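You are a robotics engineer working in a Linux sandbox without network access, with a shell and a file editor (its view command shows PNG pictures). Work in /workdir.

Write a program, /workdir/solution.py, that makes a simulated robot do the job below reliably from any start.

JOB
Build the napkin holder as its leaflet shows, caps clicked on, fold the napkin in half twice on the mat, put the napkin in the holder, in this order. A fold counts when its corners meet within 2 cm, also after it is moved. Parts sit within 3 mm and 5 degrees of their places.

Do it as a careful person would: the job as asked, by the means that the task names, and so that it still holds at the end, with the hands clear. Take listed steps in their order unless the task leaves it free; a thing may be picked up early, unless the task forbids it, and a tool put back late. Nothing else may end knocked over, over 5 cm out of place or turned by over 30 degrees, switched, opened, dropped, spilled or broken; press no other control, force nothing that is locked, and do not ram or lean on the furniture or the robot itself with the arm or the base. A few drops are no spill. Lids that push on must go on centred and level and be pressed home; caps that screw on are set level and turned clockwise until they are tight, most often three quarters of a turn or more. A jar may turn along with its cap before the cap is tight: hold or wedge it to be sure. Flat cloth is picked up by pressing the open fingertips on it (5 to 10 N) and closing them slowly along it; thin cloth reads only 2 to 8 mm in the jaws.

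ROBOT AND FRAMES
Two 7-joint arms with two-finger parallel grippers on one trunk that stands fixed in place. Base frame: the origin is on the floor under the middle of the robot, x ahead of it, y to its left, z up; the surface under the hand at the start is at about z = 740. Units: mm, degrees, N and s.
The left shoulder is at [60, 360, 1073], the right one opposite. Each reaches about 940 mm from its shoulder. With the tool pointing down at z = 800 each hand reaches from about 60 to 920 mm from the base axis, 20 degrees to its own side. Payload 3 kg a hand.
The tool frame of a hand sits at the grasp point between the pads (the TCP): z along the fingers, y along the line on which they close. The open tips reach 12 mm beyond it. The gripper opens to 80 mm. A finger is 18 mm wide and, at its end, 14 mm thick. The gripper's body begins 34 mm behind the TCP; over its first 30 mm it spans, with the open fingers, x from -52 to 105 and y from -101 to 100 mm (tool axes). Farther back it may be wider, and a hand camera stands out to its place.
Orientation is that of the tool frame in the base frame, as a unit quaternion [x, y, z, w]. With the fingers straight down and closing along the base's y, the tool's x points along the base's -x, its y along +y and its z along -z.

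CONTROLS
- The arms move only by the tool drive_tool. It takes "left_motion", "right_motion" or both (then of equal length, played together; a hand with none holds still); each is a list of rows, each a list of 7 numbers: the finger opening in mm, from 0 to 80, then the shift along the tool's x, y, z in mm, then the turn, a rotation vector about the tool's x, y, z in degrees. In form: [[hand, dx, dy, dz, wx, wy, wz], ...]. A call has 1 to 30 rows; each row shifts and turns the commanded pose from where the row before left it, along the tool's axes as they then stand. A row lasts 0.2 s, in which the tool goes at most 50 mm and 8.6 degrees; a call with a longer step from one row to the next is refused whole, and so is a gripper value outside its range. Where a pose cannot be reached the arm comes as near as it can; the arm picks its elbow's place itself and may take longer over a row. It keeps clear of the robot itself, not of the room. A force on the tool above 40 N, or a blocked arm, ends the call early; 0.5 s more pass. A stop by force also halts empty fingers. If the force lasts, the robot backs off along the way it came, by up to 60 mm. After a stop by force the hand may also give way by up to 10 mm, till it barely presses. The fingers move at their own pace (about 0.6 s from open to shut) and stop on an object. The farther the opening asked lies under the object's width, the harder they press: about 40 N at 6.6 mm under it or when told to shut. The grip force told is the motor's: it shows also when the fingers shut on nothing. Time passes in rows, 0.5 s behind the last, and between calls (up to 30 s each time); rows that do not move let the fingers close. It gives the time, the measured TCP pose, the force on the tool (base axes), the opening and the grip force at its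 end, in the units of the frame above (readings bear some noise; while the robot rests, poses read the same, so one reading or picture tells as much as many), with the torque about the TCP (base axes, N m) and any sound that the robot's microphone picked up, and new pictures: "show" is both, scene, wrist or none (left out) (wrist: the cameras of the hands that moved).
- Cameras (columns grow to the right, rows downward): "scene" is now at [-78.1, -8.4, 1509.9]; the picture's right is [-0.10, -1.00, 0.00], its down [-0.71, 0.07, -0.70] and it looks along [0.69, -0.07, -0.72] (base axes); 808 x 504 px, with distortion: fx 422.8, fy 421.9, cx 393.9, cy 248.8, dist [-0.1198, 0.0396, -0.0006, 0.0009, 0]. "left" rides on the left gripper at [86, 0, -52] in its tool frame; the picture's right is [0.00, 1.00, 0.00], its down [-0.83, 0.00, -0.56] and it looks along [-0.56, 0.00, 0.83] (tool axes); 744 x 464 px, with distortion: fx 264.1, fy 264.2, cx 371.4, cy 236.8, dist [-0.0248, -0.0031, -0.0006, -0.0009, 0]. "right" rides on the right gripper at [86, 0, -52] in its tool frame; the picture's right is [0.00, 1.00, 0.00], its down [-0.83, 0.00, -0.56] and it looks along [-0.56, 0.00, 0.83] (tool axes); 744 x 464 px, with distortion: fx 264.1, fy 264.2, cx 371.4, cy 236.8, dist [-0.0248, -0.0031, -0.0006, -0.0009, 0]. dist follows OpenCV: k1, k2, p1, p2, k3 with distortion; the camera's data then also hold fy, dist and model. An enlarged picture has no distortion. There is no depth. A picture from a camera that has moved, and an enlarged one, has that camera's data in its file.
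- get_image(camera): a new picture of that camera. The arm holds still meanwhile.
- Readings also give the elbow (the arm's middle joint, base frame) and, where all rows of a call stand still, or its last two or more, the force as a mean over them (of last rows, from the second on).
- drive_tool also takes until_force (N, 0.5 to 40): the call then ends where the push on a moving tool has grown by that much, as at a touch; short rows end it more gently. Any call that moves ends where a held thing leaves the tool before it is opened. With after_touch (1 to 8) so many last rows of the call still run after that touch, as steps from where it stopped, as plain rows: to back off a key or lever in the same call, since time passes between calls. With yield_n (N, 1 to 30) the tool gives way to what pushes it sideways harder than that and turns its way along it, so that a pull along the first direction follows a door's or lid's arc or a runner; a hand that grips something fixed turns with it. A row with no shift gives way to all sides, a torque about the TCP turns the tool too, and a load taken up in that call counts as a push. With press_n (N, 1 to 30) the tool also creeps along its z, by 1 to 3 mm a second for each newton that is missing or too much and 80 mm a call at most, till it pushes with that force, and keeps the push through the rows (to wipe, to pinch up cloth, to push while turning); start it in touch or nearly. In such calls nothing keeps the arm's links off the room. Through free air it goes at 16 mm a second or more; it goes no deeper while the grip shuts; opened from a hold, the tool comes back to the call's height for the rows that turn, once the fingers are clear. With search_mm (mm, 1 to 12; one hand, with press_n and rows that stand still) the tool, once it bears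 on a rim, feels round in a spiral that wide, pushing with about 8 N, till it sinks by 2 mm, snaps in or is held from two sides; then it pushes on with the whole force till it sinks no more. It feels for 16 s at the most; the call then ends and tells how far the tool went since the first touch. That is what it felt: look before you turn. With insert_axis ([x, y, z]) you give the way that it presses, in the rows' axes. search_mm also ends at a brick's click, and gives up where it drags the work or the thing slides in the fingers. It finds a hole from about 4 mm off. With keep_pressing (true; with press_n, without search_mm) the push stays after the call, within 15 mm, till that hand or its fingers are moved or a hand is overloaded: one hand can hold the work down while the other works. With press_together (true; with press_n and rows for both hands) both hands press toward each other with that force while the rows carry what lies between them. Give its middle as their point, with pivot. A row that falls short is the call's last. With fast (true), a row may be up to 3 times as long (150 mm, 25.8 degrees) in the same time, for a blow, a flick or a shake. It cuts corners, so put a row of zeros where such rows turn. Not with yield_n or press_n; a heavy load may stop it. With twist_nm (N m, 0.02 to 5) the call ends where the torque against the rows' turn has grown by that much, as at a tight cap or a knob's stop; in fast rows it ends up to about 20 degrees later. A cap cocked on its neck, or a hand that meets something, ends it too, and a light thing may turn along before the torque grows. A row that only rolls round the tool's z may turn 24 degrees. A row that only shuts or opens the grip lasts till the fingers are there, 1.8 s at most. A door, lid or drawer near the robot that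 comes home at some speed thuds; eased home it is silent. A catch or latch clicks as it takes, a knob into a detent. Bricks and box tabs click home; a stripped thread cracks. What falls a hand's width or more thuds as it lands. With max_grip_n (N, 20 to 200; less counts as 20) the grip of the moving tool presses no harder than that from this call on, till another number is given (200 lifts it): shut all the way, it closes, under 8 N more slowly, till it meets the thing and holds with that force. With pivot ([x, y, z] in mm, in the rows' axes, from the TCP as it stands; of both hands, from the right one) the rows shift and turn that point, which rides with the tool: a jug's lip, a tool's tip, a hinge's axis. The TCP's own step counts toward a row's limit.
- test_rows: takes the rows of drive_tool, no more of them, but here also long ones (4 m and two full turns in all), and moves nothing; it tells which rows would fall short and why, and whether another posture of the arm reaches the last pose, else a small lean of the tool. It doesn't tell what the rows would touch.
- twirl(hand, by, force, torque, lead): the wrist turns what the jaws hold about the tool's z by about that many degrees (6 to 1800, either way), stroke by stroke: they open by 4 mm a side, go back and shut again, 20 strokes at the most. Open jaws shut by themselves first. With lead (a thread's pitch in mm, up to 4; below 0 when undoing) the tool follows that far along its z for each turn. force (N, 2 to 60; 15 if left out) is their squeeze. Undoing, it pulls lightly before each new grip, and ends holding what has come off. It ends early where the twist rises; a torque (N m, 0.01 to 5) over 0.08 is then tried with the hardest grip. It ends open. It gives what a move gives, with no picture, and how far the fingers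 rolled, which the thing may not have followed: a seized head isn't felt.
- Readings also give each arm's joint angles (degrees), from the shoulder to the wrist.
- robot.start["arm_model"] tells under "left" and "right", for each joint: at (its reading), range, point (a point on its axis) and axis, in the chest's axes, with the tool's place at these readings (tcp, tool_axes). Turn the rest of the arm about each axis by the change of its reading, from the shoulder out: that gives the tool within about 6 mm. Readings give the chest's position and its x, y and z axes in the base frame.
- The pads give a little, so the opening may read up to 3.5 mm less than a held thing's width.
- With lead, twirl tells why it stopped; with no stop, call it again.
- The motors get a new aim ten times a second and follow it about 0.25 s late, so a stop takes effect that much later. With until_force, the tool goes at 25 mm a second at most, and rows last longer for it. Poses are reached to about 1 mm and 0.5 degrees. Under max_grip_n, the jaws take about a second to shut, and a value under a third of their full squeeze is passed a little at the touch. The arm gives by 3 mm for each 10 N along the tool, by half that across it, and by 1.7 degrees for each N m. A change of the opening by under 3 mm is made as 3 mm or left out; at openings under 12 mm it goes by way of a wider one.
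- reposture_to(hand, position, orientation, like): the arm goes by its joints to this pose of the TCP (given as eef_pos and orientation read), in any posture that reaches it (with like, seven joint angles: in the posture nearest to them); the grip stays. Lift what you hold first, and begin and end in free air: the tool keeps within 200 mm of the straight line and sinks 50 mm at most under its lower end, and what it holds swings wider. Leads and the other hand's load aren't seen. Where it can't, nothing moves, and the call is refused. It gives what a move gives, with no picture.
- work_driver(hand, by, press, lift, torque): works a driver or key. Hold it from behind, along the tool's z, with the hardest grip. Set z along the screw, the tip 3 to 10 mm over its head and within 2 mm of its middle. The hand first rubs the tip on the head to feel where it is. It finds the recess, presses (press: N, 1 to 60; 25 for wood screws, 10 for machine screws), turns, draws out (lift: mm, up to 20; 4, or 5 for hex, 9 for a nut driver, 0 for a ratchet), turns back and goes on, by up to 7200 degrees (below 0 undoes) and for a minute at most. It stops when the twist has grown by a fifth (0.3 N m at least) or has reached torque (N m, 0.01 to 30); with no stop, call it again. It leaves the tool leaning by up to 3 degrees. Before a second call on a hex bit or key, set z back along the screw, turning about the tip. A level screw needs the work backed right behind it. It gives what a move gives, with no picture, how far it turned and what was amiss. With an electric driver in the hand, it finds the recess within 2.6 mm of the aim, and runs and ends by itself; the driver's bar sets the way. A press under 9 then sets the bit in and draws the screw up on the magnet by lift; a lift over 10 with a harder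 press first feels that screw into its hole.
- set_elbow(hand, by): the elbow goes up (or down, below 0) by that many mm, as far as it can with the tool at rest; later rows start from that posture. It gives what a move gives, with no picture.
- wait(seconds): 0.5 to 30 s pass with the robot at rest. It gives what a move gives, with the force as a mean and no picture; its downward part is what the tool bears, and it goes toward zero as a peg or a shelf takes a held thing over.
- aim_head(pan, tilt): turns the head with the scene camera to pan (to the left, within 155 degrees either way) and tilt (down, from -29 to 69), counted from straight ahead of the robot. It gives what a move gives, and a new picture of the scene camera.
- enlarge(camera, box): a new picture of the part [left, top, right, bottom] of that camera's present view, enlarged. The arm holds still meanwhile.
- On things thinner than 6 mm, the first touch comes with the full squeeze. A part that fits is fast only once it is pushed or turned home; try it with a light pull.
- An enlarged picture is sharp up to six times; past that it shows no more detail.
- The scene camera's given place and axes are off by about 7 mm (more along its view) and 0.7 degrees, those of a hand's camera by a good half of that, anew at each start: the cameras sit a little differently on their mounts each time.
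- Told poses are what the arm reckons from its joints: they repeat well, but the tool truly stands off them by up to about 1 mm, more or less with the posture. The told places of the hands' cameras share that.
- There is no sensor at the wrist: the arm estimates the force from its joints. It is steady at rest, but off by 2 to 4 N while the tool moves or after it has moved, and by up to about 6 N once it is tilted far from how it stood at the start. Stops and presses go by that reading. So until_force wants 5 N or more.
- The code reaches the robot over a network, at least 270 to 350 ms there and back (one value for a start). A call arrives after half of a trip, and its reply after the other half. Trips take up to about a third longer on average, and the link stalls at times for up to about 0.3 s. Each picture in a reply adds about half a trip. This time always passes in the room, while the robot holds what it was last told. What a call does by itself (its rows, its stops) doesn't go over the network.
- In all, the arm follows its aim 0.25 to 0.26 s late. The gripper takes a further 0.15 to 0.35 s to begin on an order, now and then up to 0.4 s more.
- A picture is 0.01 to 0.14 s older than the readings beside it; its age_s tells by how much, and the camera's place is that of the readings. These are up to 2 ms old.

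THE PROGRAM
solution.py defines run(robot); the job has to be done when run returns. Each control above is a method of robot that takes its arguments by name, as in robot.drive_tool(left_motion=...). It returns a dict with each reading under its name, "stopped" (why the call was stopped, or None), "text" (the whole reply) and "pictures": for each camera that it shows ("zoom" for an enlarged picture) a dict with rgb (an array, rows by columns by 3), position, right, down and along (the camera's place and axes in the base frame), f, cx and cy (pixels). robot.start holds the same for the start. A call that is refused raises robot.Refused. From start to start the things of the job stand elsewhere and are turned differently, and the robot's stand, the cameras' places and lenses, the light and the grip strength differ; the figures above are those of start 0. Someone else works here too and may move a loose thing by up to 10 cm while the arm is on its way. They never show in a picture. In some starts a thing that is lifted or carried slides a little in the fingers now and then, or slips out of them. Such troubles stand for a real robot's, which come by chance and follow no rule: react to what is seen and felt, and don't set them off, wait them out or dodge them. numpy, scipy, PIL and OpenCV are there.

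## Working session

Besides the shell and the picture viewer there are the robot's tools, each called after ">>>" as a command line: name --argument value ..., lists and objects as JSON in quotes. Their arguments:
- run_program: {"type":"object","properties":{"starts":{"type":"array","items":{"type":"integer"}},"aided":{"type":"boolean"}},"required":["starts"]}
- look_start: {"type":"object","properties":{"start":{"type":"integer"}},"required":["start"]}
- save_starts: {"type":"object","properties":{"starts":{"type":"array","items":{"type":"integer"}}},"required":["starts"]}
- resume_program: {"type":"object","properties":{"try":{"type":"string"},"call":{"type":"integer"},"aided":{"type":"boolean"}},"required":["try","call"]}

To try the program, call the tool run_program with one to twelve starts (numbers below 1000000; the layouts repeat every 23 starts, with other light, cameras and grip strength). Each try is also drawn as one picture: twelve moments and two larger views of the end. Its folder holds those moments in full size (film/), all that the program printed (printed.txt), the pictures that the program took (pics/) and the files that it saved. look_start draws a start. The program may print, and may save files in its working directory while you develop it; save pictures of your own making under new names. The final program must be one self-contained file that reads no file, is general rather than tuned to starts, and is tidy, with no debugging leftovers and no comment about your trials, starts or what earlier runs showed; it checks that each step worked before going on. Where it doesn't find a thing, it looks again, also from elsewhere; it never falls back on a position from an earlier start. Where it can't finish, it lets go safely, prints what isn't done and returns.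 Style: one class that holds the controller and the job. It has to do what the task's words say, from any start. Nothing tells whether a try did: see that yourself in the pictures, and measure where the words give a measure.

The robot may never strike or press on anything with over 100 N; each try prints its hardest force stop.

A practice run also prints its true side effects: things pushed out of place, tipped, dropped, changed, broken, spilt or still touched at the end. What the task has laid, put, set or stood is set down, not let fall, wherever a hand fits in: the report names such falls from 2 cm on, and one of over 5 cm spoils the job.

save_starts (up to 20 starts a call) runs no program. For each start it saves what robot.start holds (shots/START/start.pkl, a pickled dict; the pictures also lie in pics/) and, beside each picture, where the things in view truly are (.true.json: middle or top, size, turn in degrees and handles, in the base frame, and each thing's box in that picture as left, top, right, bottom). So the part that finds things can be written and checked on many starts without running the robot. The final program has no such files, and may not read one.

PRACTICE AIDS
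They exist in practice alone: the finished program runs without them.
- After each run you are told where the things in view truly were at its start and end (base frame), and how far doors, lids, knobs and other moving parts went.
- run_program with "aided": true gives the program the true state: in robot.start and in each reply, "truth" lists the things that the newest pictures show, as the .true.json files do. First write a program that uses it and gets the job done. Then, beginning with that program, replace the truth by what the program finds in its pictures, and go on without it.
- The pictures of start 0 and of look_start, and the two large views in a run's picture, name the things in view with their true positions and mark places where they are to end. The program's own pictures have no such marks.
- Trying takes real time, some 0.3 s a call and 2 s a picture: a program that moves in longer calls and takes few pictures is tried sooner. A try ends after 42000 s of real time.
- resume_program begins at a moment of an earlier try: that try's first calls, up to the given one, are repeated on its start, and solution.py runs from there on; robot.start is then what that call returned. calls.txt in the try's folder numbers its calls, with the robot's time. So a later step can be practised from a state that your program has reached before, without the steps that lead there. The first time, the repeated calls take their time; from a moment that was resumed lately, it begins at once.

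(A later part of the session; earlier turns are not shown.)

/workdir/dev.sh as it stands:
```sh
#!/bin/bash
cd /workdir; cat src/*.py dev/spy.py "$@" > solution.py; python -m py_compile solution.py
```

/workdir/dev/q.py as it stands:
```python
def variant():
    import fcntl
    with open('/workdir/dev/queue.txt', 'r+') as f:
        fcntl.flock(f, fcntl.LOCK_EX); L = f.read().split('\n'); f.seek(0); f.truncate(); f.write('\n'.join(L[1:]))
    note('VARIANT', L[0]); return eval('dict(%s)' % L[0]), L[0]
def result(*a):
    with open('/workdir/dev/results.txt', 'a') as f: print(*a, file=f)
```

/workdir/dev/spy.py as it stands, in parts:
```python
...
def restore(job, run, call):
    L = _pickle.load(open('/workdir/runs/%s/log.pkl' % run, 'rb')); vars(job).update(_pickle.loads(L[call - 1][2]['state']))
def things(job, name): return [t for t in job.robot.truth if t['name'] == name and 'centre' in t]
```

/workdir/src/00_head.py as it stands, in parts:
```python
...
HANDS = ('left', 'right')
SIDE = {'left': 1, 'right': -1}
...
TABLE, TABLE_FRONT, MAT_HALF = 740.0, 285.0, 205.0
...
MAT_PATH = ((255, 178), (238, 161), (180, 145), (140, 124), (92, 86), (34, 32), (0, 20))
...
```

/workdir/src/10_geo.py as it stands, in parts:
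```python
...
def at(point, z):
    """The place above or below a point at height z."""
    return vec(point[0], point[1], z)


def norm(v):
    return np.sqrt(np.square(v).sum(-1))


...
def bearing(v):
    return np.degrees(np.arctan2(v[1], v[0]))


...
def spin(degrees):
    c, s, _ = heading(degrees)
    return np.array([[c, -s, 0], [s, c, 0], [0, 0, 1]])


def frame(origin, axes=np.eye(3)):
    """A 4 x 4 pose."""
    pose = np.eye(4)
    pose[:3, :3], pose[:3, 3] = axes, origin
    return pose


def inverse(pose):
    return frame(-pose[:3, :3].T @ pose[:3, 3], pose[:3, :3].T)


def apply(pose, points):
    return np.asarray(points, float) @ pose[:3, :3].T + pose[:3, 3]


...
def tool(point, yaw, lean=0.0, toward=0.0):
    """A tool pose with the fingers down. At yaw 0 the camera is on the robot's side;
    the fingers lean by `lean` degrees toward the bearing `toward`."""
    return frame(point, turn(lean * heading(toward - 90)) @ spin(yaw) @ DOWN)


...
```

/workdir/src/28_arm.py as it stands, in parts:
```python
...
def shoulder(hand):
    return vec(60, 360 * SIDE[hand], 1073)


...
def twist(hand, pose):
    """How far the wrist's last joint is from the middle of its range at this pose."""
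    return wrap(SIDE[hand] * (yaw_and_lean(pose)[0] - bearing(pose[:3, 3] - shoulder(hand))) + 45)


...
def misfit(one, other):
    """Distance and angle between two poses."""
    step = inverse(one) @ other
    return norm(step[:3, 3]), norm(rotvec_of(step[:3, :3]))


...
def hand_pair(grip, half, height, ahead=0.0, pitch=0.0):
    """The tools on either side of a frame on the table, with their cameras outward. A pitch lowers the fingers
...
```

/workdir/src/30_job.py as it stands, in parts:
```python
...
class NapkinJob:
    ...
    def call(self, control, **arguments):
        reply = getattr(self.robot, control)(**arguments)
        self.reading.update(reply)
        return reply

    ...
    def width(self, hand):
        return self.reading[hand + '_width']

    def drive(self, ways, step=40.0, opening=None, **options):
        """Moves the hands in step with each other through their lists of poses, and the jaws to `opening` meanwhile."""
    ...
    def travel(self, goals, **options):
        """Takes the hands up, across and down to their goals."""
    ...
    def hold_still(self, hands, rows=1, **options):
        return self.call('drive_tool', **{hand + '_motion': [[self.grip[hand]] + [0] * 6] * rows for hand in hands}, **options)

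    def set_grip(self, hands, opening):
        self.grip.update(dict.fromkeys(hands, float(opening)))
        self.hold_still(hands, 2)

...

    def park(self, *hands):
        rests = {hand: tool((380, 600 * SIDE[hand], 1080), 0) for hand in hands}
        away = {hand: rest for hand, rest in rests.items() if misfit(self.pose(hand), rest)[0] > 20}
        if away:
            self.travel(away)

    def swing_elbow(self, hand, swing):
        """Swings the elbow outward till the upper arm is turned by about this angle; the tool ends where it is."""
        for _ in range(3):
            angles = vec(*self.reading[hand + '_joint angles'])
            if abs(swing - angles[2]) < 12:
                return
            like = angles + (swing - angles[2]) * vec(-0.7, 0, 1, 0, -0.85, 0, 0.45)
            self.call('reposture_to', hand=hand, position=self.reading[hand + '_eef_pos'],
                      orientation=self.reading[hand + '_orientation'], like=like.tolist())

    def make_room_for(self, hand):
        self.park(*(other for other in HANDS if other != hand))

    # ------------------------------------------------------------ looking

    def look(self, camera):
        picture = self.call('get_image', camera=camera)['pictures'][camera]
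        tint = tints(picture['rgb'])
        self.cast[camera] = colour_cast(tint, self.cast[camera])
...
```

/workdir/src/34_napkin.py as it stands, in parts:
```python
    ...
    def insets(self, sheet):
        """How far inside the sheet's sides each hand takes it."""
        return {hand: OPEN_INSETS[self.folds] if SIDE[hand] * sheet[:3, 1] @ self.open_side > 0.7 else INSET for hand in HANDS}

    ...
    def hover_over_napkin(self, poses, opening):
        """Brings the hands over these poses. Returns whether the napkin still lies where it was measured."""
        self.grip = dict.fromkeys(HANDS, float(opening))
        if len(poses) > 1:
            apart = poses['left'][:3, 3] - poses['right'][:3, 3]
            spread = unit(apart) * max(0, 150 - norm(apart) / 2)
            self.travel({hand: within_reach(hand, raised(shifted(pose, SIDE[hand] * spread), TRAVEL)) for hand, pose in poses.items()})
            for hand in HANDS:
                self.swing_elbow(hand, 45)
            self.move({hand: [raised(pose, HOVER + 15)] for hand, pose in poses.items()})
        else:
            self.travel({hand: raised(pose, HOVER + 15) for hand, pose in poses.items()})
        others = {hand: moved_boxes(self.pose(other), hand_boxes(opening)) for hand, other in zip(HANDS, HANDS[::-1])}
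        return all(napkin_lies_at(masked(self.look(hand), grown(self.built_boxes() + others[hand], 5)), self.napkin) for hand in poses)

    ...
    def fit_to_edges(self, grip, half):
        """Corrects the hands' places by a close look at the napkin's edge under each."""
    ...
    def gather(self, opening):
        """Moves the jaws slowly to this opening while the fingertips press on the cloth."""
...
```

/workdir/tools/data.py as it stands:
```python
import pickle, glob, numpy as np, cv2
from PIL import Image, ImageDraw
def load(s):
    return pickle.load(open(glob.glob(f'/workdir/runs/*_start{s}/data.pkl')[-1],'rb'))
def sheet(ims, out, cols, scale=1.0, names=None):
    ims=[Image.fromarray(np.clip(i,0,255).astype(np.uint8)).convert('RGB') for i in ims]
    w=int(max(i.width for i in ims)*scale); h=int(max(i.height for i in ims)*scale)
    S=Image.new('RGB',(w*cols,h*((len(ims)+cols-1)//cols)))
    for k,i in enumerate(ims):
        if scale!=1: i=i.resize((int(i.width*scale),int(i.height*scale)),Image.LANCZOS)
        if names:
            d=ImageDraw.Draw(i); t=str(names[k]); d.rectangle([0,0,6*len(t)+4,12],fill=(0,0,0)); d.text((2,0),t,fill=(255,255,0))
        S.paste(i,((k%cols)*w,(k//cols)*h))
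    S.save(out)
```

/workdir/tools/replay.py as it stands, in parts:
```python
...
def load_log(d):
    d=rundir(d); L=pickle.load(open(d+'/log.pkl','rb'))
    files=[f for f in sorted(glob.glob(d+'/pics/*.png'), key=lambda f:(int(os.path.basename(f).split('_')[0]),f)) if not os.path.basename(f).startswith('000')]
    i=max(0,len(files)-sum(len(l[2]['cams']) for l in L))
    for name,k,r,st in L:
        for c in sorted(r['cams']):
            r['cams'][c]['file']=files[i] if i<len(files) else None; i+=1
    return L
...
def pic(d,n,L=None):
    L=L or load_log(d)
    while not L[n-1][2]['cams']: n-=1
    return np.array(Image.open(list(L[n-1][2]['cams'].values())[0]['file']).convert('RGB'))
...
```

View /workdir/v/a.png

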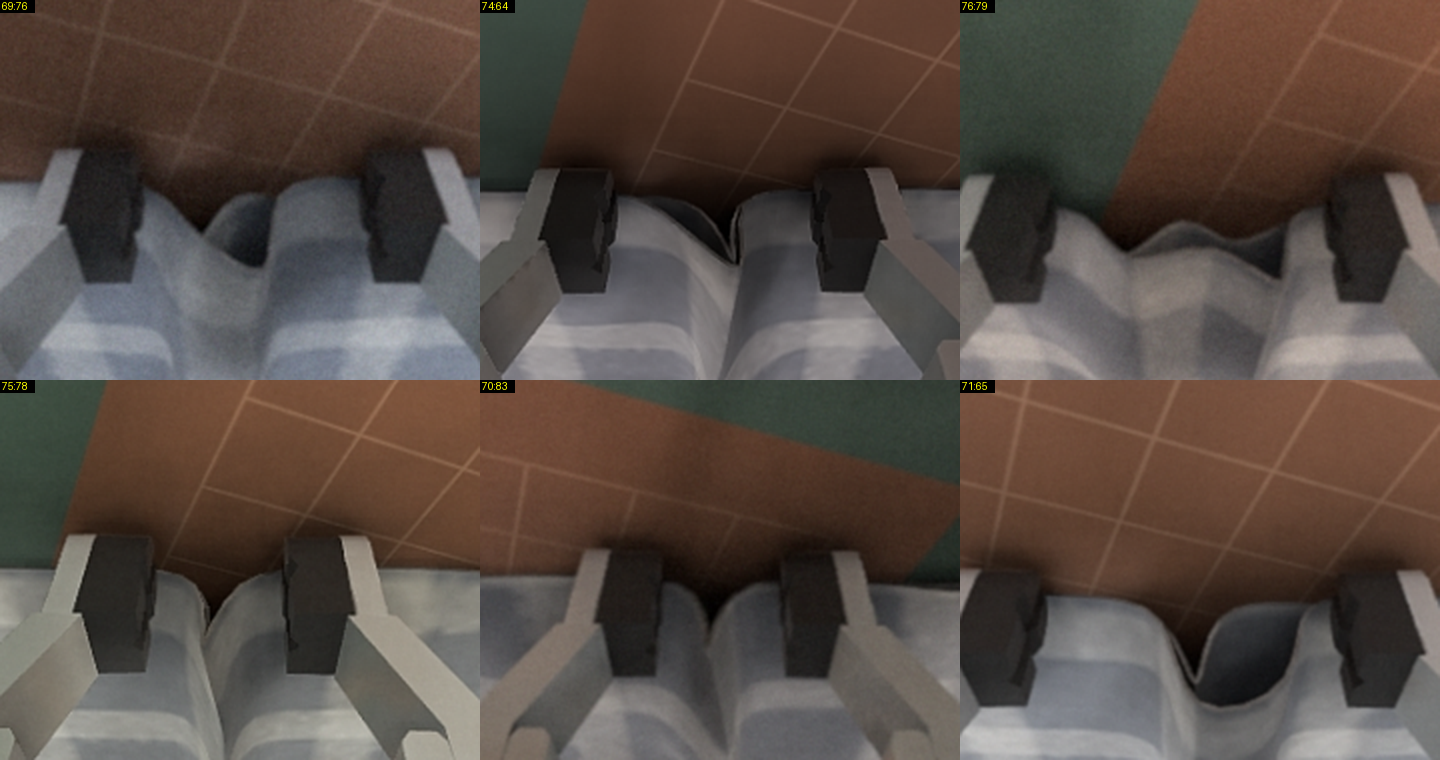

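```bash
cd /workdir && python - <<'E'
p='src/30_job.py'; s=open(p).read()
a=s.index('    def park(self'); b=s.index('    def make_room_for')
s=s[:a]+'''    def swing_elbow(self, hand, swing):
        """Gives the arm a posture with the upper arm turned outward by about this angle; the tool ends where it is."""
        angles, pose = self.reading[hand + '_joint angles'], self.pose(hand)
        if angles[1] < 0 or not -20 < angles[2] - swing < 40:
            inward = -SIDE[hand] * bearing(pose[:3, 3] - shoulder(hand))
            like = (inward - 0.7 * swing, 35, swing, angles[3], -0.6 * swing, angles[5], twist(hand, pose) - 45 + 0.4 * swing)
            self.call('reposture_to', hand=hand, position=self.reading[hand + '_eef_pos'],
                      orientation=self.reading[hand + '_orientation'], like=[float(angle) for angle in like])

    def park(self, *hands):
        rests = {hand: tool((480, 700 * SIDE[hand], 1020), 0) for hand in hands}
        away = {hand: rest for hand, rest in rests.items() if misfit(self.pose(hand), rest)[0] > 20}
        if away:
            self.travel(away)
        for hand in away:
            self.swing_elbow(hand, 15)

'''+s[b:]
open(p,'w').write(s)
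p='src/34_napkin.py'; s=open(p).read()
s=s.replace("self.swing_elbow(hand, 45)","self.swing_elbow(hand, 50)")
open(p,'w').write(s)
E
cat > dev/y2.py <<'E'
ST = {'70': ('150_start70', 78), '75': ('150_start75', 73), '69a': ('148_start69', 63), '70a': ('148_start70', 64), '74': ('150_start74', 59), '76': ('150_start76', 74), '71': ('150_start71', 60), '69': ('150_start69', 71)}
I = lambda a: str(np.round(a).astype(int).tolist()).replace(' ', '')
def corners(job, g=np.eye(4)):
    job.call('get_image', camera='left'); t = things(job, 'napkin')[0]; job.top = t['top_z'] - TABLE; return apply(inverse(g), np.array(t['own_corners'], float))
def spread(Z): return max(norm(a - b) for a in Z for b in Z)
def pair(job, g, half, path, step=12):
    job.drive({h: [hand_pair(g, half, z, a, *p)[h] for a, z, *p in path] for h in HANDS}, step=step)
def main(job):
    v, name = variant(); restore(job, *ST[v['s']]); out = [name, '\n    ']
    try:
        globals()['OPEN_INSETS'] = (17, v.get('ins', -3), 2)
        l, r = (job.pose(h)[:3, 3] for h in HANDS); grip = frame(at((l + r) / 2, TABLE), spin(bearing(l - r) - 90)); half = norm((l - r)[:2]) / 2
        job.grip = dict.fromkeys(HANDS, 50.0); grip, half = job.fit_to_edges(grip, half); fh, inset = min(job.insets(grip).items(), key=lambda p: p[1])
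        out.append(I(corners(job, grip)[:, 0]))
        for st in v['do'].split():
            k, *a = st.split(':'); a = [float(x) for x in a]
            if k == 'P':
                pair(job, grip, half, [(0, 21)], 8); job.set_grip(HANDS, a[0]); pair(job, grip, half, [(0, 16)], 5); job.hold_still(HANDS, 4, press_n=7, keep_pressing=True)
            if k == 'g': job.gather(a[0])
            if k == 'u': pair(job, grip, half, [(0, a[0])], 5)
            if k == 'j': job.set_grip(HANDS, a[0])
            if k == 'x': out.append(I(corners(job, grip)[:, 0]))
            if k == 'z': job.call('enlarge', camera=fh, box=[282, 265, 462, 395])
        out.append('w%.1f/%.1f' % (job.width('left'), job.width('right')))
        g = frame((470, 235, TABLE)); pair(job, grip, half, [(0, 110), (0, 205)], 15); job.hold_still(HANDS, 5)
        out.append('H' + I(job.pose(fh)[2, 3] - corners(job)[:, 2])); p = v.get('p', 0)
        pair(job, g, half, [(255, 205), MAT_PATH[0]], 18); job.hold_still(HANDS, 3); pair(job, g, half, [(a, z, -p * (z < 100)) for a, z in MAT_PATH[1:]])
        Z = corners(job, g); out += ['lay', I(Z[:, 0]), I(Z[:, 1]), 'e%d' % spread(Z)]
        job.set_grip(HANDS, 46); pair(job, g, half, [(0, 60, -p)]); Z = corners(job, g); out += ['rel', I(Z[:, 0]), 'e%d' % spread(Z), 'top%d' % job.top]
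        job.call('enlarge', camera=fh, box=[222, 200, 522, 400])
        if v.get('sweep', 1):
            pair(job, g, half, [(0, 60), (0, 20)]); pair(job, g, half, [(-45, 19), (-55, 60)], 6); Z = corners(job, g); out += ['swept', I(Z[:, 0]), 'e%d' % spread(Z), 'top%d' % job.top]
    finally: result(*out)
E
cat > dev/queue.txt <<'E'
s='70',do='P:50 g:26 g:0 x'
s='70',do='P:42 g:20 x g:2 x'
s='70',do='P:50 g:18 x z P:40 x z g:20 z g:2 x z'
s='70',do='P:50 g:26 x g:12 x u:17 j:2 x'
E
./dev.sh dev/q.py dev/y2.py; : > dev/results.txt
```

```text
(no output)
```

>>> resume_program --try "runs/150_start70" --call 78 --aided true

```text
start 70: the program ran to its end; ended at 241 s after 25 calls; force stops 0; side effects: none; picture: runs/151_start70/film.png
truly, at the start (base frame, mm): holder middle [623.0, 5.0, 768.0], turned -85.0 degrees; snowflake panel middle [591.0, -191.0, 764.0], turned -7.0 degrees; lettered panel middle [587.0, -227.0, 764.0], turned -7.0 degrees; snowflake panel middle [582.0, -263.0, 764.0], turned -7.0 degrees; lettered panel middle [578.0, -299.0, 764.0], turned -7.0 degrees; snow cap middle [791.0, -140.0, 750.0], turned -171.0 degrees; snow cap middle [801.0, 12.0, 750.0], turned -178.0 degrees; snow cap middle [788.0, -36.0, 750.0], turned -100.0 degrees; snow cap middle [792.0, -245.0, 750.0], turned 100.0 degrees; napkin middle [692.0, 365.0, 741.0], its own corners [[490.0, 489.0, 741.0], [567.0, 164.0, 741.0], [893.0, 248.0, 741.0], [818.0, 558.0, 741.0]], 98% lying open; mat top [710.0, 360.0, 740.0], turned 90.0 degrees; holder top [623.0, 5.0, 748.0], turned 95.0 degrees; panel rest middle [584.0, -245.0, 748.0], turned -97.0 degrees; long snowflake arm middle [585.0, -372.0, 746.0], turned -3.0 degrees; long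 snowflake arm middle [585.0, -438.0, 746.0], turned 1.0 degrees; long snowflake arm middle [735.0, -372.0, 746.0], turned 3.0 degrees
truly, at the end (base frame, mm): holder middle [623.0, 5.0, 768.0], turned -85.0 degrees; snowflake panel middle [591.0, -191.0, 764.0], turned -7.0 degrees; lettered panel middle [587.0, -227.0, 764.0], turned -7.0 degrees; snowflake panel middle [582.0, -263.0, 764.0], turned -7.0 degrees; lettered panel middle [578.0, -299.0, 764.0], turned -7.0 degrees; snow cap middle [791.0, -140.0, 750.0], turned -171.0 degrees; snow cap middle [801.0, 12.0, 750.0], turned -178.0 degrees; snow cap middle [788.0, -36.0, 750.0], turned -100.0 degrees; snow cap middle [792.0, -245.0, 750.0], turned 100.0 degrees; napkin middle [523.0, 252.0, 743.0], its own corners [[614.0, 179.0, 741.0], [615.0, 184.0, 741.0], [603.0, 180.0, 741.0], [607.0, 179.0, 743.0]], 26% lying open; mat top [710.0, 360.0, 740.0], turned 90.0 degrees; panel rest middle [584.0, -245.0, 748.0], turned -97.0 degrees
calls 25 time 241
```

>>> resume_program --try "runs/150_start70" --call 78 --aided true

```text
start 70: the program ran to its end; ended at 247 s after 28 calls; force stops 0; side effects: none; picture: runs/152_start70/film.png
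truly, at the start (base frame, mm): holder middle [623.0, 5.0, 768.0], turned -85.0 degrees; snowflake panel middle [591.0, -191.0, 764.0], turned -7.0 degrees; lettered panel middle [587.0, -227.0, 764.0], turned -7.0 degrees; snowflake panel middle [582.0, -263.0, 764.0], turned -7.0 degrees; lettered panel middle [578.0, -299.0, 764.0], turned -7.0 degrees; snow cap middle [791.0, -140.0, 750.0], turned -171.0 degrees; snow cap middle [801.0, 12.0, 750.0], turned -178.0 degrees; snow cap middle [788.0, -36.0, 750.0], turned -100.0 degrees; snow cap middle [792.0, -245.0, 750.0], turned 100.0 degrees; napkin middle [692.0, 365.0, 741.0], its own corners [[490.0, 489.0, 741.0], [567.0, 164.0, 741.0], [893.0, 248.0, 741.0], [818.0, 558.0, 741.0]], 98% lying open; mat top [710.0, 360.0, 740.0], turned 90.0 degrees; holder top [623.0, 5.0, 748.0], turned 95.0 degrees; panel rest middle [584.0, -245.0, 748.0], turned -97.0 degrees; long snowflake arm middle [585.0, -372.0, 746.0], turned -3.0 degrees; long snowflake arm middle [585.0, -438.0, 746.0], turned 1.0 degrees; long snowflake arm middle [735.0, -372.0, 746.0], turned 3.0 degrees
truly, at the end (base frame, mm): holder middle [623.0, 5.0, 768.0], turned -85.0 degrees; snowflake panel middle [591.0, -191.0, 764.0], turned -7.0 degrees; lettered panel middle [587.0, -227.0, 764.0], turned -7.0 degrees; snowflake panel middle [582.0, -263.0, 764.0], turned -7.0 degrees; lettered panel middle [578.0, -299.0, 764.0], turned -7.0 degrees; snow cap middle [791.0, -140.0, 750.0], turned -171.0 degrees; snow cap middle [801.0, 12.0, 750.0], turned -178.0 degrees; snow cap middle [788.0, -36.0, 750.0], turned -100.0 degrees; snow cap middle [792.0, -245.0, 750.0], turned 100.0 degrees; napkin middle [523.0, 260.0, 744.0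], its own corners [[619.0, 193.0, 743.0], [620.0, 204.0, 741.0], [604.0, 190.0, 741.0], [603.0, 183.0, 743.0]], 27% lying open; mat top [710.0, 360.0, 740.0], turned 90.0 degrees; panel rest middle [584.0, -245.0, 748.0], turned -97.0 degrees
calls 28 time 246
```

>>> resume_program --try "runs/150_start70" --call 78 --aided true

```text
start 70: the program ran to its end; ended at 257 s after 36 calls; force stops 0; side effects: none; picture: runs/153_start70/film.png
truly, at the start (base frame, mm): holder middle [623.0, 5.0, 768.0], turned -85.0 degrees; snowflake panel middle [591.0, -191.0, 764.0], turned -7.0 degrees; lettered panel middle [587.0, -227.0, 764.0], turned -7.0 degrees; snowflake panel middle [582.0, -263.0, 764.0], turned -7.0 degrees; lettered panel middle [578.0, -299.0, 764.0], turned -7.0 degrees; snow cap middle [791.0, -140.0, 750.0], turned -171.0 degrees; snow cap middle [801.0, 12.0, 750.0], turned -178.0 degrees; snow cap middle [788.0, -36.0, 750.0], turned -100.0 degrees; snow cap middle [792.0, -245.0, 750.0], turned 100.0 degrees; napkin middle [692.0, 365.0, 741.0], its own corners [[490.0, 489.0, 741.0], [567.0, 164.0, 741.0], [893.0, 248.0, 741.0], [818.0, 558.0, 741.0]], 98% lying open; mat top [710.0, 360.0, 740.0], turned 90.0 degrees; holder top [623.0, 5.0, 748.0], turned 95.0 degrees; panel rest middle [584.0, -245.0, 748.0], turned -97.0 degrees; long snowflake arm middle [585.0, -372.0, 746.0], turned -3.0 degrees; long snowflake arm middle [585.0, -438.0, 746.0], turned 1.0 degrees; long snowflake arm middle [735.0, -372.0, 746.0], turned 3.0 degrees
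truly, at the end (base frame, mm): holder middle [623.0, 5.0, 768.0], turned -85.0 degrees; snowflake panel middle [591.0, -191.0, 764.0], turned -7.0 degrees; lettered panel middle [587.0, -227.0, 764.0], turned -7.0 degrees; snowflake panel middle [582.0, -263.0, 764.0], turned -7.0 degrees; lettered panel middle [578.0, -299.0, 764.0], turned -7.0 degrees; snow cap middle [791.0, -140.0, 750.0], turned -171.0 degrees; snow cap middle [801.0, 12.0, 750.0], turned -178.0 degrees; snow cap middle [788.0, -36.0, 750.0], turned -100.0 degrees; snow cap middle [792.0, -245.0, 750.0], turned 100.0 degrees; napkin middle [525.0, 245.0, 743.0], its own corners [[621.0, 168.0, 741.0], [618.0, 195.0, 741.0], [593.0, 171.0, 741.0], [599.0, 153.0, 741.0]], 28% lying open; mat top [710.0, 360.0, 740.0], turned 90.0 degrees; panel rest middle [584.0, -245.0, 748.0], turned -97.0 degrees
calls 36 time 257
```

>>> resume_program --try "runs/150_start70" --call 78 --aided true

```text
start 70: the program ran to its end; ended at 242 s after 29 calls; force stops 0; side effects: none; picture: runs/154_start70/film.png
truly, at the start (base frame, mm): holder middle [623.0, 5.0, 768.0], turned -85.0 degrees; snowflake panel middle [591.0, -191.0, 764.0], turned -7.0 degrees; lettered panel middle [587.0, -227.0, 764.0], turned -7.0 degrees; snowflake panel middle [582.0, -263.0, 764.0], turned -7.0 degrees; lettered panel middle [578.0, -299.0, 764.0], turned -7.0 degrees; snow cap middle [791.0, -140.0, 750.0], turned -171.0 degrees; snow cap middle [801.0, 12.0, 750.0], turned -178.0 degrees; snow cap middle [788.0, -36.0, 750.0], turned -100.0 degrees; snow cap middle [792.0, -245.0, 750.0], turned 100.0 degrees; napkin middle [692.0, 365.0, 741.0], its own corners [[490.0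, 489.0, 741.0], [567.0, 164.0, 741.0], [893.0, 248.0, 741.0], [818.0, 558.0, 741.0]], 98% lying open; mat top [710.0, 360.0, 740.0], turned 90.0 degrees; holder top [623.0, 5.0, 748.0], turned 95.0 degrees; panel rest middle [584.0, -245.0, 748.0], turned -97.0 degrees; long snowflake arm middle [585.0, -372.0, 746.0], turned -3.0 degrees; long snowflake arm middle [585.0, -438.0, 746.0], turned 1.0 degrees; long snowflake arm middle [735.0, -372.0, 746.0], turned 3.0 degrees
truly, at the end (base frame, mm): holder middle [623.0, 5.0, 768.0], turned -85.0 degrees; snowflake panel middle [591.0, -191.0, 764.0], turned -7.0 degrees; lettered panel middle [587.0, -227.0, 764.0], turned -7.0 degrees; snowflake panel middle [582.0, -263.0, 764.0], turned -7.0 degrees; lettered panel middle [578.0, -299.0, 764.0], turned -7.0 degrees; snow cap middle [791.0, -140.0, 750.0], turned -171.0 degrees; snow cap middle [801.0, 12.0, 750.0], turned -178.0 degrees; snow cap middle [788.0, -36.0, 750.0], turned -100.0 degrees; snow cap middle [792.0, -245.0, 750.0], turned 100.0 degrees; napkin middle [523.0, 243.0, 743.0], its own corners [[611.0, 169.0, 742.0], [610.0, 170.0, 741.0], [597.0, 162.0, 741.0], [601.0, 166.0, 744.0]], 27% lying open; mat top [710.0, 360.0, 740.0], turned 90.0 degrees; panel rest middle [584.0, -245.0, 748.0], turned -97.0 degrees
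calls 29 time 241
```

```bash
cd /workdir && cat dev/results.txt; : > dev/results.txt
```

```text
s='70',do='P:50 g:26 g:0 x' 
     [169,-167,-165,163] [149,-148,-144,143] w2.0/2.5 H[167,166,162,156] lay [151,148,134,144] [-69,-54,-58,-70] e20 rel [149,146,133,144] e20 top30 swept [144,145,133,137] e12 top17
s='70',do='P:42 g:20 x g:2 x' 
     [169,-167,-165,163] [160,-155,-153,153] [152,-148,-141,145] w2.0/2.9 H[173,175,162,159] lay [162,163,146,146] [-58,-45,-58,-66] e27 rel [163,166,147,146] e27 top25 swept [149,150,134,133] e27 top29
s='70',do='P:50 g:18 x z P:40 x z g:20 z g:2 x z' 
     [169,-167,-165,163] [155,-150,-148,149] [154,-151,-149,148] [137,-132,-130,131] w12.8/2.3 H[164,164,148,142] lay [150,149,123,128] [-73,-46,-68,-87] e46 rel [151,150,123,128] e46 top23 swept [151,148,123,129] e46 top21
s='70',do='P:50 g:26 x g:12 x u:17 j:2 x' 
     [169,-167,-165,163] [158,-154,-152,153] [152,-146,-144,146] [148,-148,-145,143] w3.8/3.6 H[167,167,160,152] lay [152,150,137,142] [-74,-72,-80,-78] e16 rel [153,151,138,143] e15 top17 swept [141,140,127,131] e15 top17
```

```bash
cd /workdir && cat > dev/queue.txt <<'E'
s='75',do='P:50 g:26 g:2 x',sweep=0
s='74',do='P:50 g:26 g:2 x',sweep=0
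s='76',do='P:50 g:26 g:12 u:17 j:2 x',sweep=0
s='71',do='P:50 g:26 g:12 u:17 j:2 x',sweep=0
s='69',do='P:50 g:26 g:12 u:17 j:2 x',sweep=0,p=20
E
```

```text
(no output)
```

>>> resume_program --try "runs/150_start75" --call 73 --aided true

```text
start 75: the program ran to its end; ended at 222 s after 22 calls; force stops 0; side effects: none; picture: runs/155_start75/film.png
truly, at the start (base frame, mm): holder middle [620.0, -95.0, 768.0], turned -79.0 degrees; snowflake panel middle [640.0, -294.0, 764.0], turned 8.0 degrees; lettered panel middle [645.0, -330.0, 764.0], turned 8.0 degrees; snowflake panel middle [650.0, -365.0, 764.0], turned 8.0 degrees; lettered panel middle [655.0, -401.0, 764.0], turned 8.0 degrees; snow cap middle [802.0, 19.0, 750.0], turned 141.0 degrees; snow cap middle [805.0, -55.0, 750.0], turned -75.0 degrees; snow cap middle [803.0, -266.0, 750.0], turned 5.0 degrees; snow cap middle [802.0, -130.0, 750.0], turned -2.0 degrees; napkin middle [712.0, 324.0, 741.0], its own corners [[501.0, 430.0, 741.0], [603.0, 114.0, 741.0], [921.0, 223.0, 741.0], [823.0, 526.0, 741.0]], 98% lying open; mat top [710.0, 260.0, 740.0], turned 90.0 degrees; holder top [620.0, -95.0, 748.0], turned 101.0 degrees; panel rest middle [647.0, -347.0, 748.0], turned -82.0 degrees; long snowflake arm middle [585.0, -472.0, 746.0], turned -3.0 degrees; long snowflake arm middle [585.0, -538.0, 746.0], turned 1.0 degrees; long snowflake arm middle [735.0, -472.0, 746.0], turned 3.0 degrees
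truly, at the end (base frame, mm): holder middle [620.0, -95.0, 768.0], turned -79.0 degrees; snowflake panel middle [640.0, -294.0, 764.0], turned 8.0 degrees; lettered panel middle [645.0, -330.0, 764.0], turned 8.0 degrees; snowflake panel middle [650.0, -365.0, 764.0], turned 8.0 degrees; lettered panel middle [655.0, -401.0, 764.0], turned 8.0 degrees; snow cap middle [802.0, 19.0, 750.0], turned 141.0 degrees; snow cap middle [803.0, -266.0, 750.0], turned 5.0 degrees; napkin middle [536.0, 228.0, 743.0], its own corners [[619.0, 308.0, 742.0], [598.0, 318.0, 741.0], [611.0, 309.0, 741.0], [611.0, 308.0, 742.0]], 27% lying open; mat top [710.0, 260.0, 740.0], turned 90.0 degrees; holder top [620.0, -95.0, 748.0], turned 101.0 degrees
calls 22 time 221
```

>>> resume_program --try "runs/150_start74" --call 59 --aided true

```text
start 74: the program ran to its end; ended at 202 s after 22 calls; force stops 0; side effects: none; picture: runs/156_start74/film.png
truly, at the start (base frame, mm): holder middle [647.0, -97.0, 768.0], turned -84.0 degrees; snowflake panel middle [649.0, -290.0, 764.0], turned -9.0 degrees; lettered panel middle [643.0, -326.0, 764.0], turned -9.0 degrees; snowflake panel middle [638.0, -361.0, 764.0], turned -9.0 degrees; lettered panel middle [632.0, -397.0, 764.0], turned -9.0 degrees; snow cap middle [814.0, -24.0, 750.0], turned -109.0 degrees; snow cap middle [816.0, 42.0, 750.0], turned -106.0 degrees; snow cap middle [813.0, -125.0, 750.0], turned -93.0 degrees; snow cap middle [798.0, -356.0, 750.0], turned 149.0 degrees; napkin middle [652.0, 278.0, 741.0], its own corners [[496.0, 456.0, 741.0], [472.0, 123.0, 741.0], [808.0, 105.0, 741.0], [831.0, 424.0, 741.0]], 98% lying open; mat top [710.0, 260.0, 740.0], turned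 90.0 degrees; holder top [647.0, -97.0, 748.0], turned 96.0 degrees; panel rest middle [640.0, -344.0, 748.0], turned -99.0 degrees; long snowflake arm middle [585.0, -472.0, 746.0], turned -3.0 degrees
truly, at the end (base frame, mm): holder middle [647.0, -97.0, 768.0], turned -84.0 degrees; snowflake panel middle [649.0, -290.0, 764.0], turned -9.0 degrees; lettered panel middle [643.0, -326.0, 764.0], turned -9.0 degrees; snowflake panel middle [638.0, -361.0, 764.0], turned -9.0 degrees; lettered panel middle [632.0, -397.0, 764.0], turned -9.0 degrees; snow cap middle [816.0, 42.0, 750.0], turned -106.0 degrees; snow cap middle [798.0, -356.0, 750.0], turned 149.0 degrees; napkin middle [537.0, 231.0, 743.0], its own corners [[621.0, 311.0, 742.0], [595.0, 321.0, 741.0], [616.0, 310.0, 741.0], [616.0, 308.0, 742.0]], 26% lying open; mat top [710.0, 260.0, 740.0], turned 90.0 degrees; holder top [647.0, -97.0, 748.0], turned 96.0 degrees
calls 22 time 200
```

>>> resume_program --try "runs/150_start76" --call 74 --aided true

```text
start 76: the program ran to its end; ended at 218 s after 24 calls; force stops 0; side effects: none; picture: runs/157_start76/film.png
truly, at the start (base frame, mm): holder middle [559.0, -68.0, 768.0], turned -177.0 degrees; snowflake panel middle [578.0, -290.0, 764.0], turned -8.0 degrees; lettered panel middle [573.0, -326.0, 764.0], turned -8.0 degrees; snowflake panel middle [568.0, -362.0, 764.0], turned -8.0 degrees; lettered panel middle [563.0, -397.0, 764.0], turned -8.0 degrees; snow cap middle [795.0, -30.0, 750.0], turned -82.0 degrees; snow cap middle [732.0, -6.0, 750.0], turned 103.0 degrees; snow cap middle [762.0, 37.0, 750.0], turned -117.0 degrees; snow cap middle [811.0, 38.0, 750.0], turned -51.0 degrees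; napkin middle [687.0, 306.0, 741.0], its own corners [[485.0, 430.0, 741.0], [561.0, 105.0, 741.0], [887.0, 188.0, 741.0], [814.0, 498.0, 741.0]], 98% lying open; mat top [710.0, 260.0, 740.0], turned 90.0 degrees; holder top [559.0, -68.0, 748.0], turned 3.0 degrees; panel rest middle [571.0, -344.0, 748.0], turned -98.0 degrees; long snowflake arm middle [585.0, -472.0, 746.0], turned -3.0 degrees; long snowflake arm middle [585.0, -538.0, 746.0], turned 1.0 degrees; long snowflake arm middle [735.0, -472.0, 746.0], turned 3.0 degrees
truly, at the end (base frame, mm): holder middle [559.0, -68.0, 768.0], turned -177.0 degrees; snowflake panel middle [578.0, -290.0, 764.0], turned -8.0 degrees; lettered panel middle [573.0, -326.0, 764.0], turned -8.0 degrees; snowflake panel middle [568.0, -362.0, 764.0], turned -8.0 degrees; lettered panel middle [563.0, -397.0, 764.0], turned -8.0 degrees; snow cap middle [732.0, -6.0, 750.0], turned 103.0 degrees; snow cap middle [762.0, 37.0, 750.0], turned -117.0 degrees; snow cap middle [811.0, 38.0, 750.0], turned -51.0 degrees; napkin middle [538.0, 221.0, 743.0], its own corners [[623.0, 301.0, 743.0], [607.0, 307.0, 741.0], [617.0, 299.0, 741.0], [618.0, 296.0, 742.0]], 26% lying open; mat top [710.0, 260.0, 740.0], turned 90.0 degrees; holder top [559.0, -68.0, 748.0], turned 3.0 degrees
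calls 24 time 217
```

>>> resume_program --try "runs/150_start71" --call 60 --aided true

```text
start 71: the program ran to its end; ended at 188 s after 24 calls; force stops 0; side effects: none; picture: runs/158_start71/film.png
truly, at the start (base frame, mm): holder middle [652.0, -169.0, 768.0], turned -93.0 degrees; snowflake panel middle [558.0, -382.0, 764.0], turned 32.0 degrees; lettered panel middle [577.0, -412.0, 764.0], turned 32.0 degrees; snowflake panel middle [596.0, -442.0, 764.0], turned 32.0 degrees; lettered panel middle [616.0, -473.0, 764.0], turned 32.0 degrees; snow cap middle [818.0, -60.0, 750.0], turned 67.0 degrees; snow cap middle [816.0, -185.0, 750.0], turned -79.0 degrees; snow cap middle [755.0, -360.0, 750.0], turned 159.0 degrees; snow cap middle [797.0, -477.0, 750.0], turned 21.0 degrees; napkin middle [695.0, 201.0, 741.0], its own corners [[529.0, 369.0, 741.0], [525.0, 36.0, 741.0], [861.0, 38.0, 741.0], [864.0, 357.0, 741.0]], 98% lying open; mat top [710.0, 160.0, 740.0], turned 90.0 degrees; holder top [652.0, -169.0, 748.0], turned 87.0 degrees; panel rest middle [587.0, -427.0, 748.0], turned -58.0 degrees; long snowflake arm middle [585.0, -572.0, 746.0], turned -3.0 degrees; long snowflake arm middle [585.0, -638.0, 746.0], turned 1.0 degrees
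truly, at the end (base frame, mm): holder middle [652.0, -169.0, 768.0], turned -93.0 degrees; snowflake panel middle [558.0, -382.0, 764.0], turned 32.0 degrees; lettered panel middle [577.0, -412.0, 764.0], turned 32.0 degrees; snowflake panel middle [596.0, -442.0, 764.0], turned 32.0 degrees; lettered panel middle [616.0, -473.0, 764.0], turned 32.0 degrees; snow cap middle [818.0, -60.0, 750.0], turned 67.0 degrees; snow cap middle [755.0, -360.0, 750.0], turned 159.0 degrees; napkin middle [538.0, 232.0, 744.0], its own corners [[615.0, 324.0, 741.0], [591.0, 319.0, 741.0], [609.0, 310.0, 741.0], [612.0, 320.0, 741.0]], 26% lying open; mat top [710.0, 160.0, 740.0], turned 90.0 degrees; holder top [652.0, -169.0, 748.0], turned 87.0 degrees; star ornament pack middle [550.0, 660.0, 778.0], turned -90.0 degrees; snowflake ornament pack middle [650.0, 660.0, 778.0], turned -84.0 degrees
calls 24 time 187
```

>>> resume_program --try "runs/150_start69" --call 71 --aided true

```text
start 69: the program ran to its end; ended at 209 s after 24 calls; force stops 0; side effects: none; picture: runs/159_start69/film.png
truly, at the start (base frame, mm): holder middle [559.0, -224.0, 768.0], turned -90.0 degrees; snowflake panel middle [542.0, -397.0, 764.0], turned -5.0 degrees; lettered panel middle [539.0, -433.0, 764.0], turned -5.0 degrees; snowflake panel middle [536.0, -469.0, 764.0], turned -5.0 degrees; lettered panel middle [533.0, -505.0, 764.0], turned -5.0 degrees; snow cap middle [799.0, -343.0, 750.0], turned -120.0 degrees; snow cap middle [808.0, -161.0, 750.0], turned -72.0 degrees; snow cap middle [744.0, -294.0, 750.0], turned -70.0 degrees; snow cap middle [723.0, -126.0, 750.0], turned 54.0 degrees; napkin middle [725.0, 180.0, 741.0], its own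 corners [[540.0, 328.0, 741.0], [576.0, -4.0, 741.0], [910.0, 40.0, 741.0], [874.0, 356.0, 741.0]], 98% lying open; mat top [710.0, 110.0, 740.0], turned 90.0 degrees; holder top [559.0, -224.0, 748.0], turned 90.0 degrees; panel rest middle [537.0, -451.0, 748.0], turned -95.0 degrees; long snowflake arm middle [585.0, -622.0, 746.0], turned -3.0 degrees
truly, at the end (base frame, mm): holder middle [559.0, -224.0, 768.0], turned -90.0 degrees; snowflake panel middle [542.0, -397.0, 764.0], turned -5.0 degrees; lettered panel middle [539.0, -433.0, 764.0], turned -5.0 degrees; snowflake panel middle [536.0, -469.0, 764.0], turned -5.0 degrees; lettered panel middle [533.0, -505.0, 764.0], turned -5.0 degrees; snow cap middle [723.0, -126.0, 750.0], turned 54.0 degrees; napkin middle [552.0, 213.0, 745.0], its own corners [[627.0, 305.0, 741.0], [618.0, 306.0, 741.0], [657.0, 214.0, 741.0], [661.0, 227.0, 753.0]], 27% lying open; mat top [710.0, 110.0, 740.0], turned 90.0 degrees; holder top [559.0, -224.0, 748.0], turned 90.0 degrees; snowflake ornament pack middle [650.0, 610.0, 778.0], turned -84.0 degrees; penguin ornament pack middle [750.0, 610.0, 778.0], turned -87.0 degrees
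calls 24 time 208
```

```bash
cd /workdir && cat dev/results.txt; : > dev/results.txt
```

```text
s='75',do='P:50 g:26 g:2 x',sweep=0 
     [169,-169,-168,163] [150,-148,-145,146] w2.4/4.0 H[163,158,166,161] lay [150,128,141,141] [73,83,74,73] e24 rel [149,128,141,141] e23 top19
s='74',do='P:50 g:26 g:2 x',sweep=0 
     [169,-168,-168,163] [148,-129,-144,143] w4.0/4.0 H[164,147,166,162] lay [151,125,146,146] [76,86,75,74] e27 rel [151,125,146,146] e27 top18
s='76',do='P:50 g:26 g:12 u:17 j:2 x',sweep=0 
     [169,-169,-167,164] [144,-148,-147,141] w2.3/3.6 H[166,159,167,164] lay [152,136,147,147] [66,72,65,61] e17 rel [153,137,147,148] e17 top23
s='71',do='P:50 g:26 g:12 u:17 j:2 x',sweep=0 
     [169,-168,-169,163] [147,-148,-149,143] w3.4/2.3 H[164,158,166,163] lay [145,123,141,143] [81,81,71,78] e22 rel [145,121,139,142] e24 top27
s='69',do='P:50 g:26 g:12 u:17 j:2 x',sweep=0,p=20 
     [168,-169,-166,163] [147,-162,-164,146] w2.0/4.2 H[165,171,203,203] lay [156,148,186,191] [70,71,-21,-8] e99 rel [157,148,187,191] e99 top32
```

```bash
cd /workdir/tools && python - <<'E'
from replay import *
ims=[];names=[]
for d in ('153_start70','151_start70','155_start75','156_start74','158_start71','159_start69'):
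    d='/workdir/runs/'+d; L=load_log(d)
    for n,l in enumerate(L,1):
        if l[0]=='enlarge':
            im=pic(d,n,L); ims.append(cv2.resize(im,(360,250),interpolation=cv2.INTER_AREA)); names.append('%s:%d'%(d[14:17],n))
sheet(ims,'/workdir/v/a.png',4,1,names)
E
```

```text
(no output)
```

View /workdir/v/a.png

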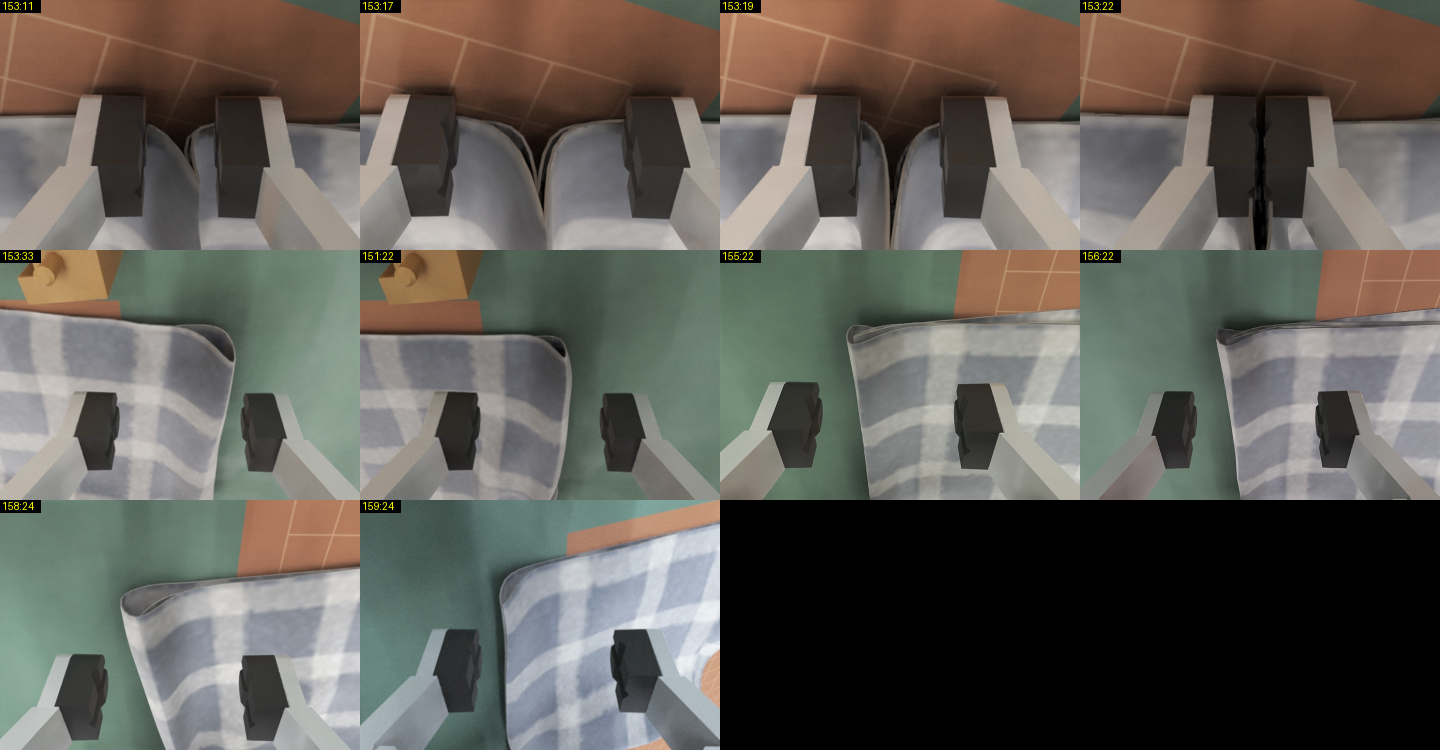

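```bash
cd /workdir && python - <<'E'
p='dev/y2.py'; s=open(p).read()
s=s.replace('''            if k == 'u':''','''            if k == 'I':
                pair(job, grip, half, [(0, 21)], 8); job.set_grip(HANDS, a[2] if len(a) > 2 else 40)
                df, dc = a[0] - inset, a[1] - ci; inset, ci = a[:2]; grip = grip @ frame((0, -SIDE[fh] * (df - dc) / 2, 0)); half -= (df + dc) / 2; pair(job, grip, half, [(0, 21)], 8)
            if k == 'W':
                ch = HANDS[fh == 'left']; g = grip @ frame((0, SIDE[fh] * (a[0] - 17), 0)); job.grip[ch] = a[1]
                job.drive({ch: [hand_pair(g, half, 24)[ch]], fh: [hand_pair(g, half + 10, 60)[fh]]}, step=10); job.drive({ch: [hand_pair(g, half, 16)[ch]]}, step=5)
                job.hold_still([ch], 4, press_n=7, keep_pressing=True); ws = np.linspace(a[1], a[2], 1 + round((a[1] - a[2]) / 4.2))
                job.call('drive_tool', **{ch + '_motion': [[float(w)] + [0] * 6 for w in np.pad(ws, 2, 'edge')]}, press_n=7); job.grip[ch] = a[2]
                job.drive({ch: [hand_pair(g, half, 22)[ch]]}, step=5); job.set_grip([ch], 50)
            if k == 'u':''')
s=s.replace("out.append(I(corners(job, grip)[:, 0]))\n        for st","ci = 17; out.append(I(corners(job, grip)[:, 0]))\n        for st")
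open(p,'w').write(s)
E
./dev.sh dev/q.py dev/y2.py
cat > dev/queue.txt <<'E'
s='75',do='P:50 g:16 x I:12:17 z u:16 j:2 x'
s='75',do='P:50 g:18 x I:12:25 P:40 g:14 z u:17 j:2 x'
s='69',do='W:17:50:24 x W:55:50:30 x W:93:50:30 x W:131:50:30 x I:12:17:50 z P:44 g:14 z u:17 j:2 x'
E
```

```text
(no output)
```

>>> resume_program --try "runs/150_start75" --call 73 --aided true

```text
start 75: the program ran to its end; ended at 241 s after 31 calls; force stops 0; side effects: none; picture: runs/160_start75/film.png
truly, at the start (base frame, mm): holder middle [620.0, -95.0, 768.0], turned -79.0 degrees; snowflake panel middle [640.0, -294.0, 764.0], turned 8.0 degrees; lettered panel middle [645.0, -330.0, 764.0], turned 8.0 degrees; snowflake panel middle [650.0, -365.0, 764.0], turned 8.0 degrees; lettered panel middle [655.0, -401.0, 764.0], turned 8.0 degrees; snow cap middle [802.0, 19.0, 750.0], turned 141.0 degrees; snow cap middle [805.0, -55.0, 750.0], turned -75.0 degrees; snow cap middle [803.0, -266.0, 750.0], turned 5.0 degrees; snow cap middle [802.0, -130.0, 750.0], turned -2.0 degrees; napkin middle [712.0, 324.0, 741.0], its own corners [[501.0, 430.0, 741.0], [603.0, 114.0, 741.0], [921.0, 223.0, 741.0], [823.0, 526.0, 741.0]], 98% lying open; mat top [710.0, 260.0, 740.0], turned 90.0 degrees; holder top [620.0, -95.0, 748.0], turned 101.0 degrees; panel rest middle [647.0, -347.0, 748.0], turned -82.0 degrees; long snowflake arm middle [585.0, -472.0, 746.0], turned -3.0 degrees; long snowflake arm middle [585.0, -538.0, 746.0], turned 1.0 degrees; long snowflake arm middle [735.0, -472.0, 746.0], turned 3.0 degrees
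truly, at the end (base frame, mm): holder middle [620.0, -95.0, 768.0], turned -79.0 degrees; snowflake panel middle [640.0, -294.0, 764.0], turned 8.0 degrees; lettered panel middle [645.0, -330.0, 764.0], turned 8.0 degrees; snowflake panel middle [650.0, -365.0, 764.0], turned 8.0 degrees; lettered panel middle [655.0, -401.0, 764.0], turned 8.0 degrees; snow cap middle [802.0, 19.0, 750.0], turned 141.0 degrees; snow cap middle [803.0, -266.0, 750.0], turned 5.0 degrees; napkin middle [519.0, 234.0, 742.0], its own corners [[601.0, 314.0, 743.0], [594.0, 315.0, 741.0], [600.0, 311.0, 741.0], [598.0, 310.0, 742.0]], 26% lying open; mat top [710.0, 260.0, 740.0], turned 90.0 degrees; holder top [620.0, -95.0, 748.0], turned 101.0 degrees
calls 31 time 241
```

>>> resume_program --try "runs/150_start75" --call 73 --aided true

```text
start 75: the program ran to its end; ended at 248 s after 37 calls; force stops 0; side effects: none; picture: runs/161_start75/film.png
truly, at the start (base frame, mm): holder middle [620.0, -95.0, 768.0], turned -79.0 degrees; snowflake panel middle [640.0, -294.0, 764.0], turned 8.0 degrees; lettered panel middle [645.0, -330.0, 764.0], turned 8.0 degrees; snowflake panel middle [650.0, -365.0, 764.0], turned 8.0 degrees; lettered panel middle [655.0, -401.0, 764.0], turned 8.0 degrees; snow cap middle [802.0, 19.0, 750.0], turned 141.0 degrees; snow cap middle [805.0, -55.0, 750.0], turned -75.0 degrees; snow cap middle [803.0, -266.0, 750.0], turned 5.0 degrees; snow cap middle [802.0, -130.0, 750.0], turned -2.0 degrees; napkin middle [712.0, 324.0, 741.0], its own corners [[501.0, 430.0, 741.0], [603.0, 114.0, 741.0], [921.0, 223.0, 741.0], [823.0, 526.0, 741.0]], 98% lying open; mat top [710.0, 260.0, 740.0], turned 90.0 degrees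; holder top [620.0, -95.0, 748.0], turned 101.0 degrees; panel rest middle [647.0, -347.0, 748.0], turned -82.0 degrees; long snowflake arm middle [585.0, -472.0, 746.0], turned -3.0 degrees; long snowflake arm middle [585.0, -538.0, 746.0], turned 1.0 degrees; long snowflake arm middle [735.0, -472.0, 746.0], turned 3.0 degrees
truly, at the end (base frame, mm): holder middle [620.0, -95.0, 768.0], turned -79.0 degrees; snowflake panel middle [640.0, -294.0, 764.0], turned 8.0 degrees; lettered panel middle [645.0, -330.0, 764.0], turned 8.0 degrees; snowflake panel middle [650.0, -365.0, 764.0], turned 8.0 degrees; lettered panel middle [655.0, -401.0, 764.0], turned 8.0 degrees; snow cap middle [802.0, 19.0, 750.0], turned 141.0 degrees; snow cap middle [803.0, -266.0, 750.0], turned 5.0 degrees; napkin middle [532.0, 197.0, 746.0], its own corners [[597.0, 313.0, 741.0], [593.0, 290.0, 741.0], [604.0, 176.0, 741.0], [646.0, 182.0, 761.0]], 33% lying open; mat top [710.0, 260.0, 740.0], turned 90.0 degrees; holder top [620.0, -95.0, 748.0], turned 101.0 degrees
calls 37 time 248
```

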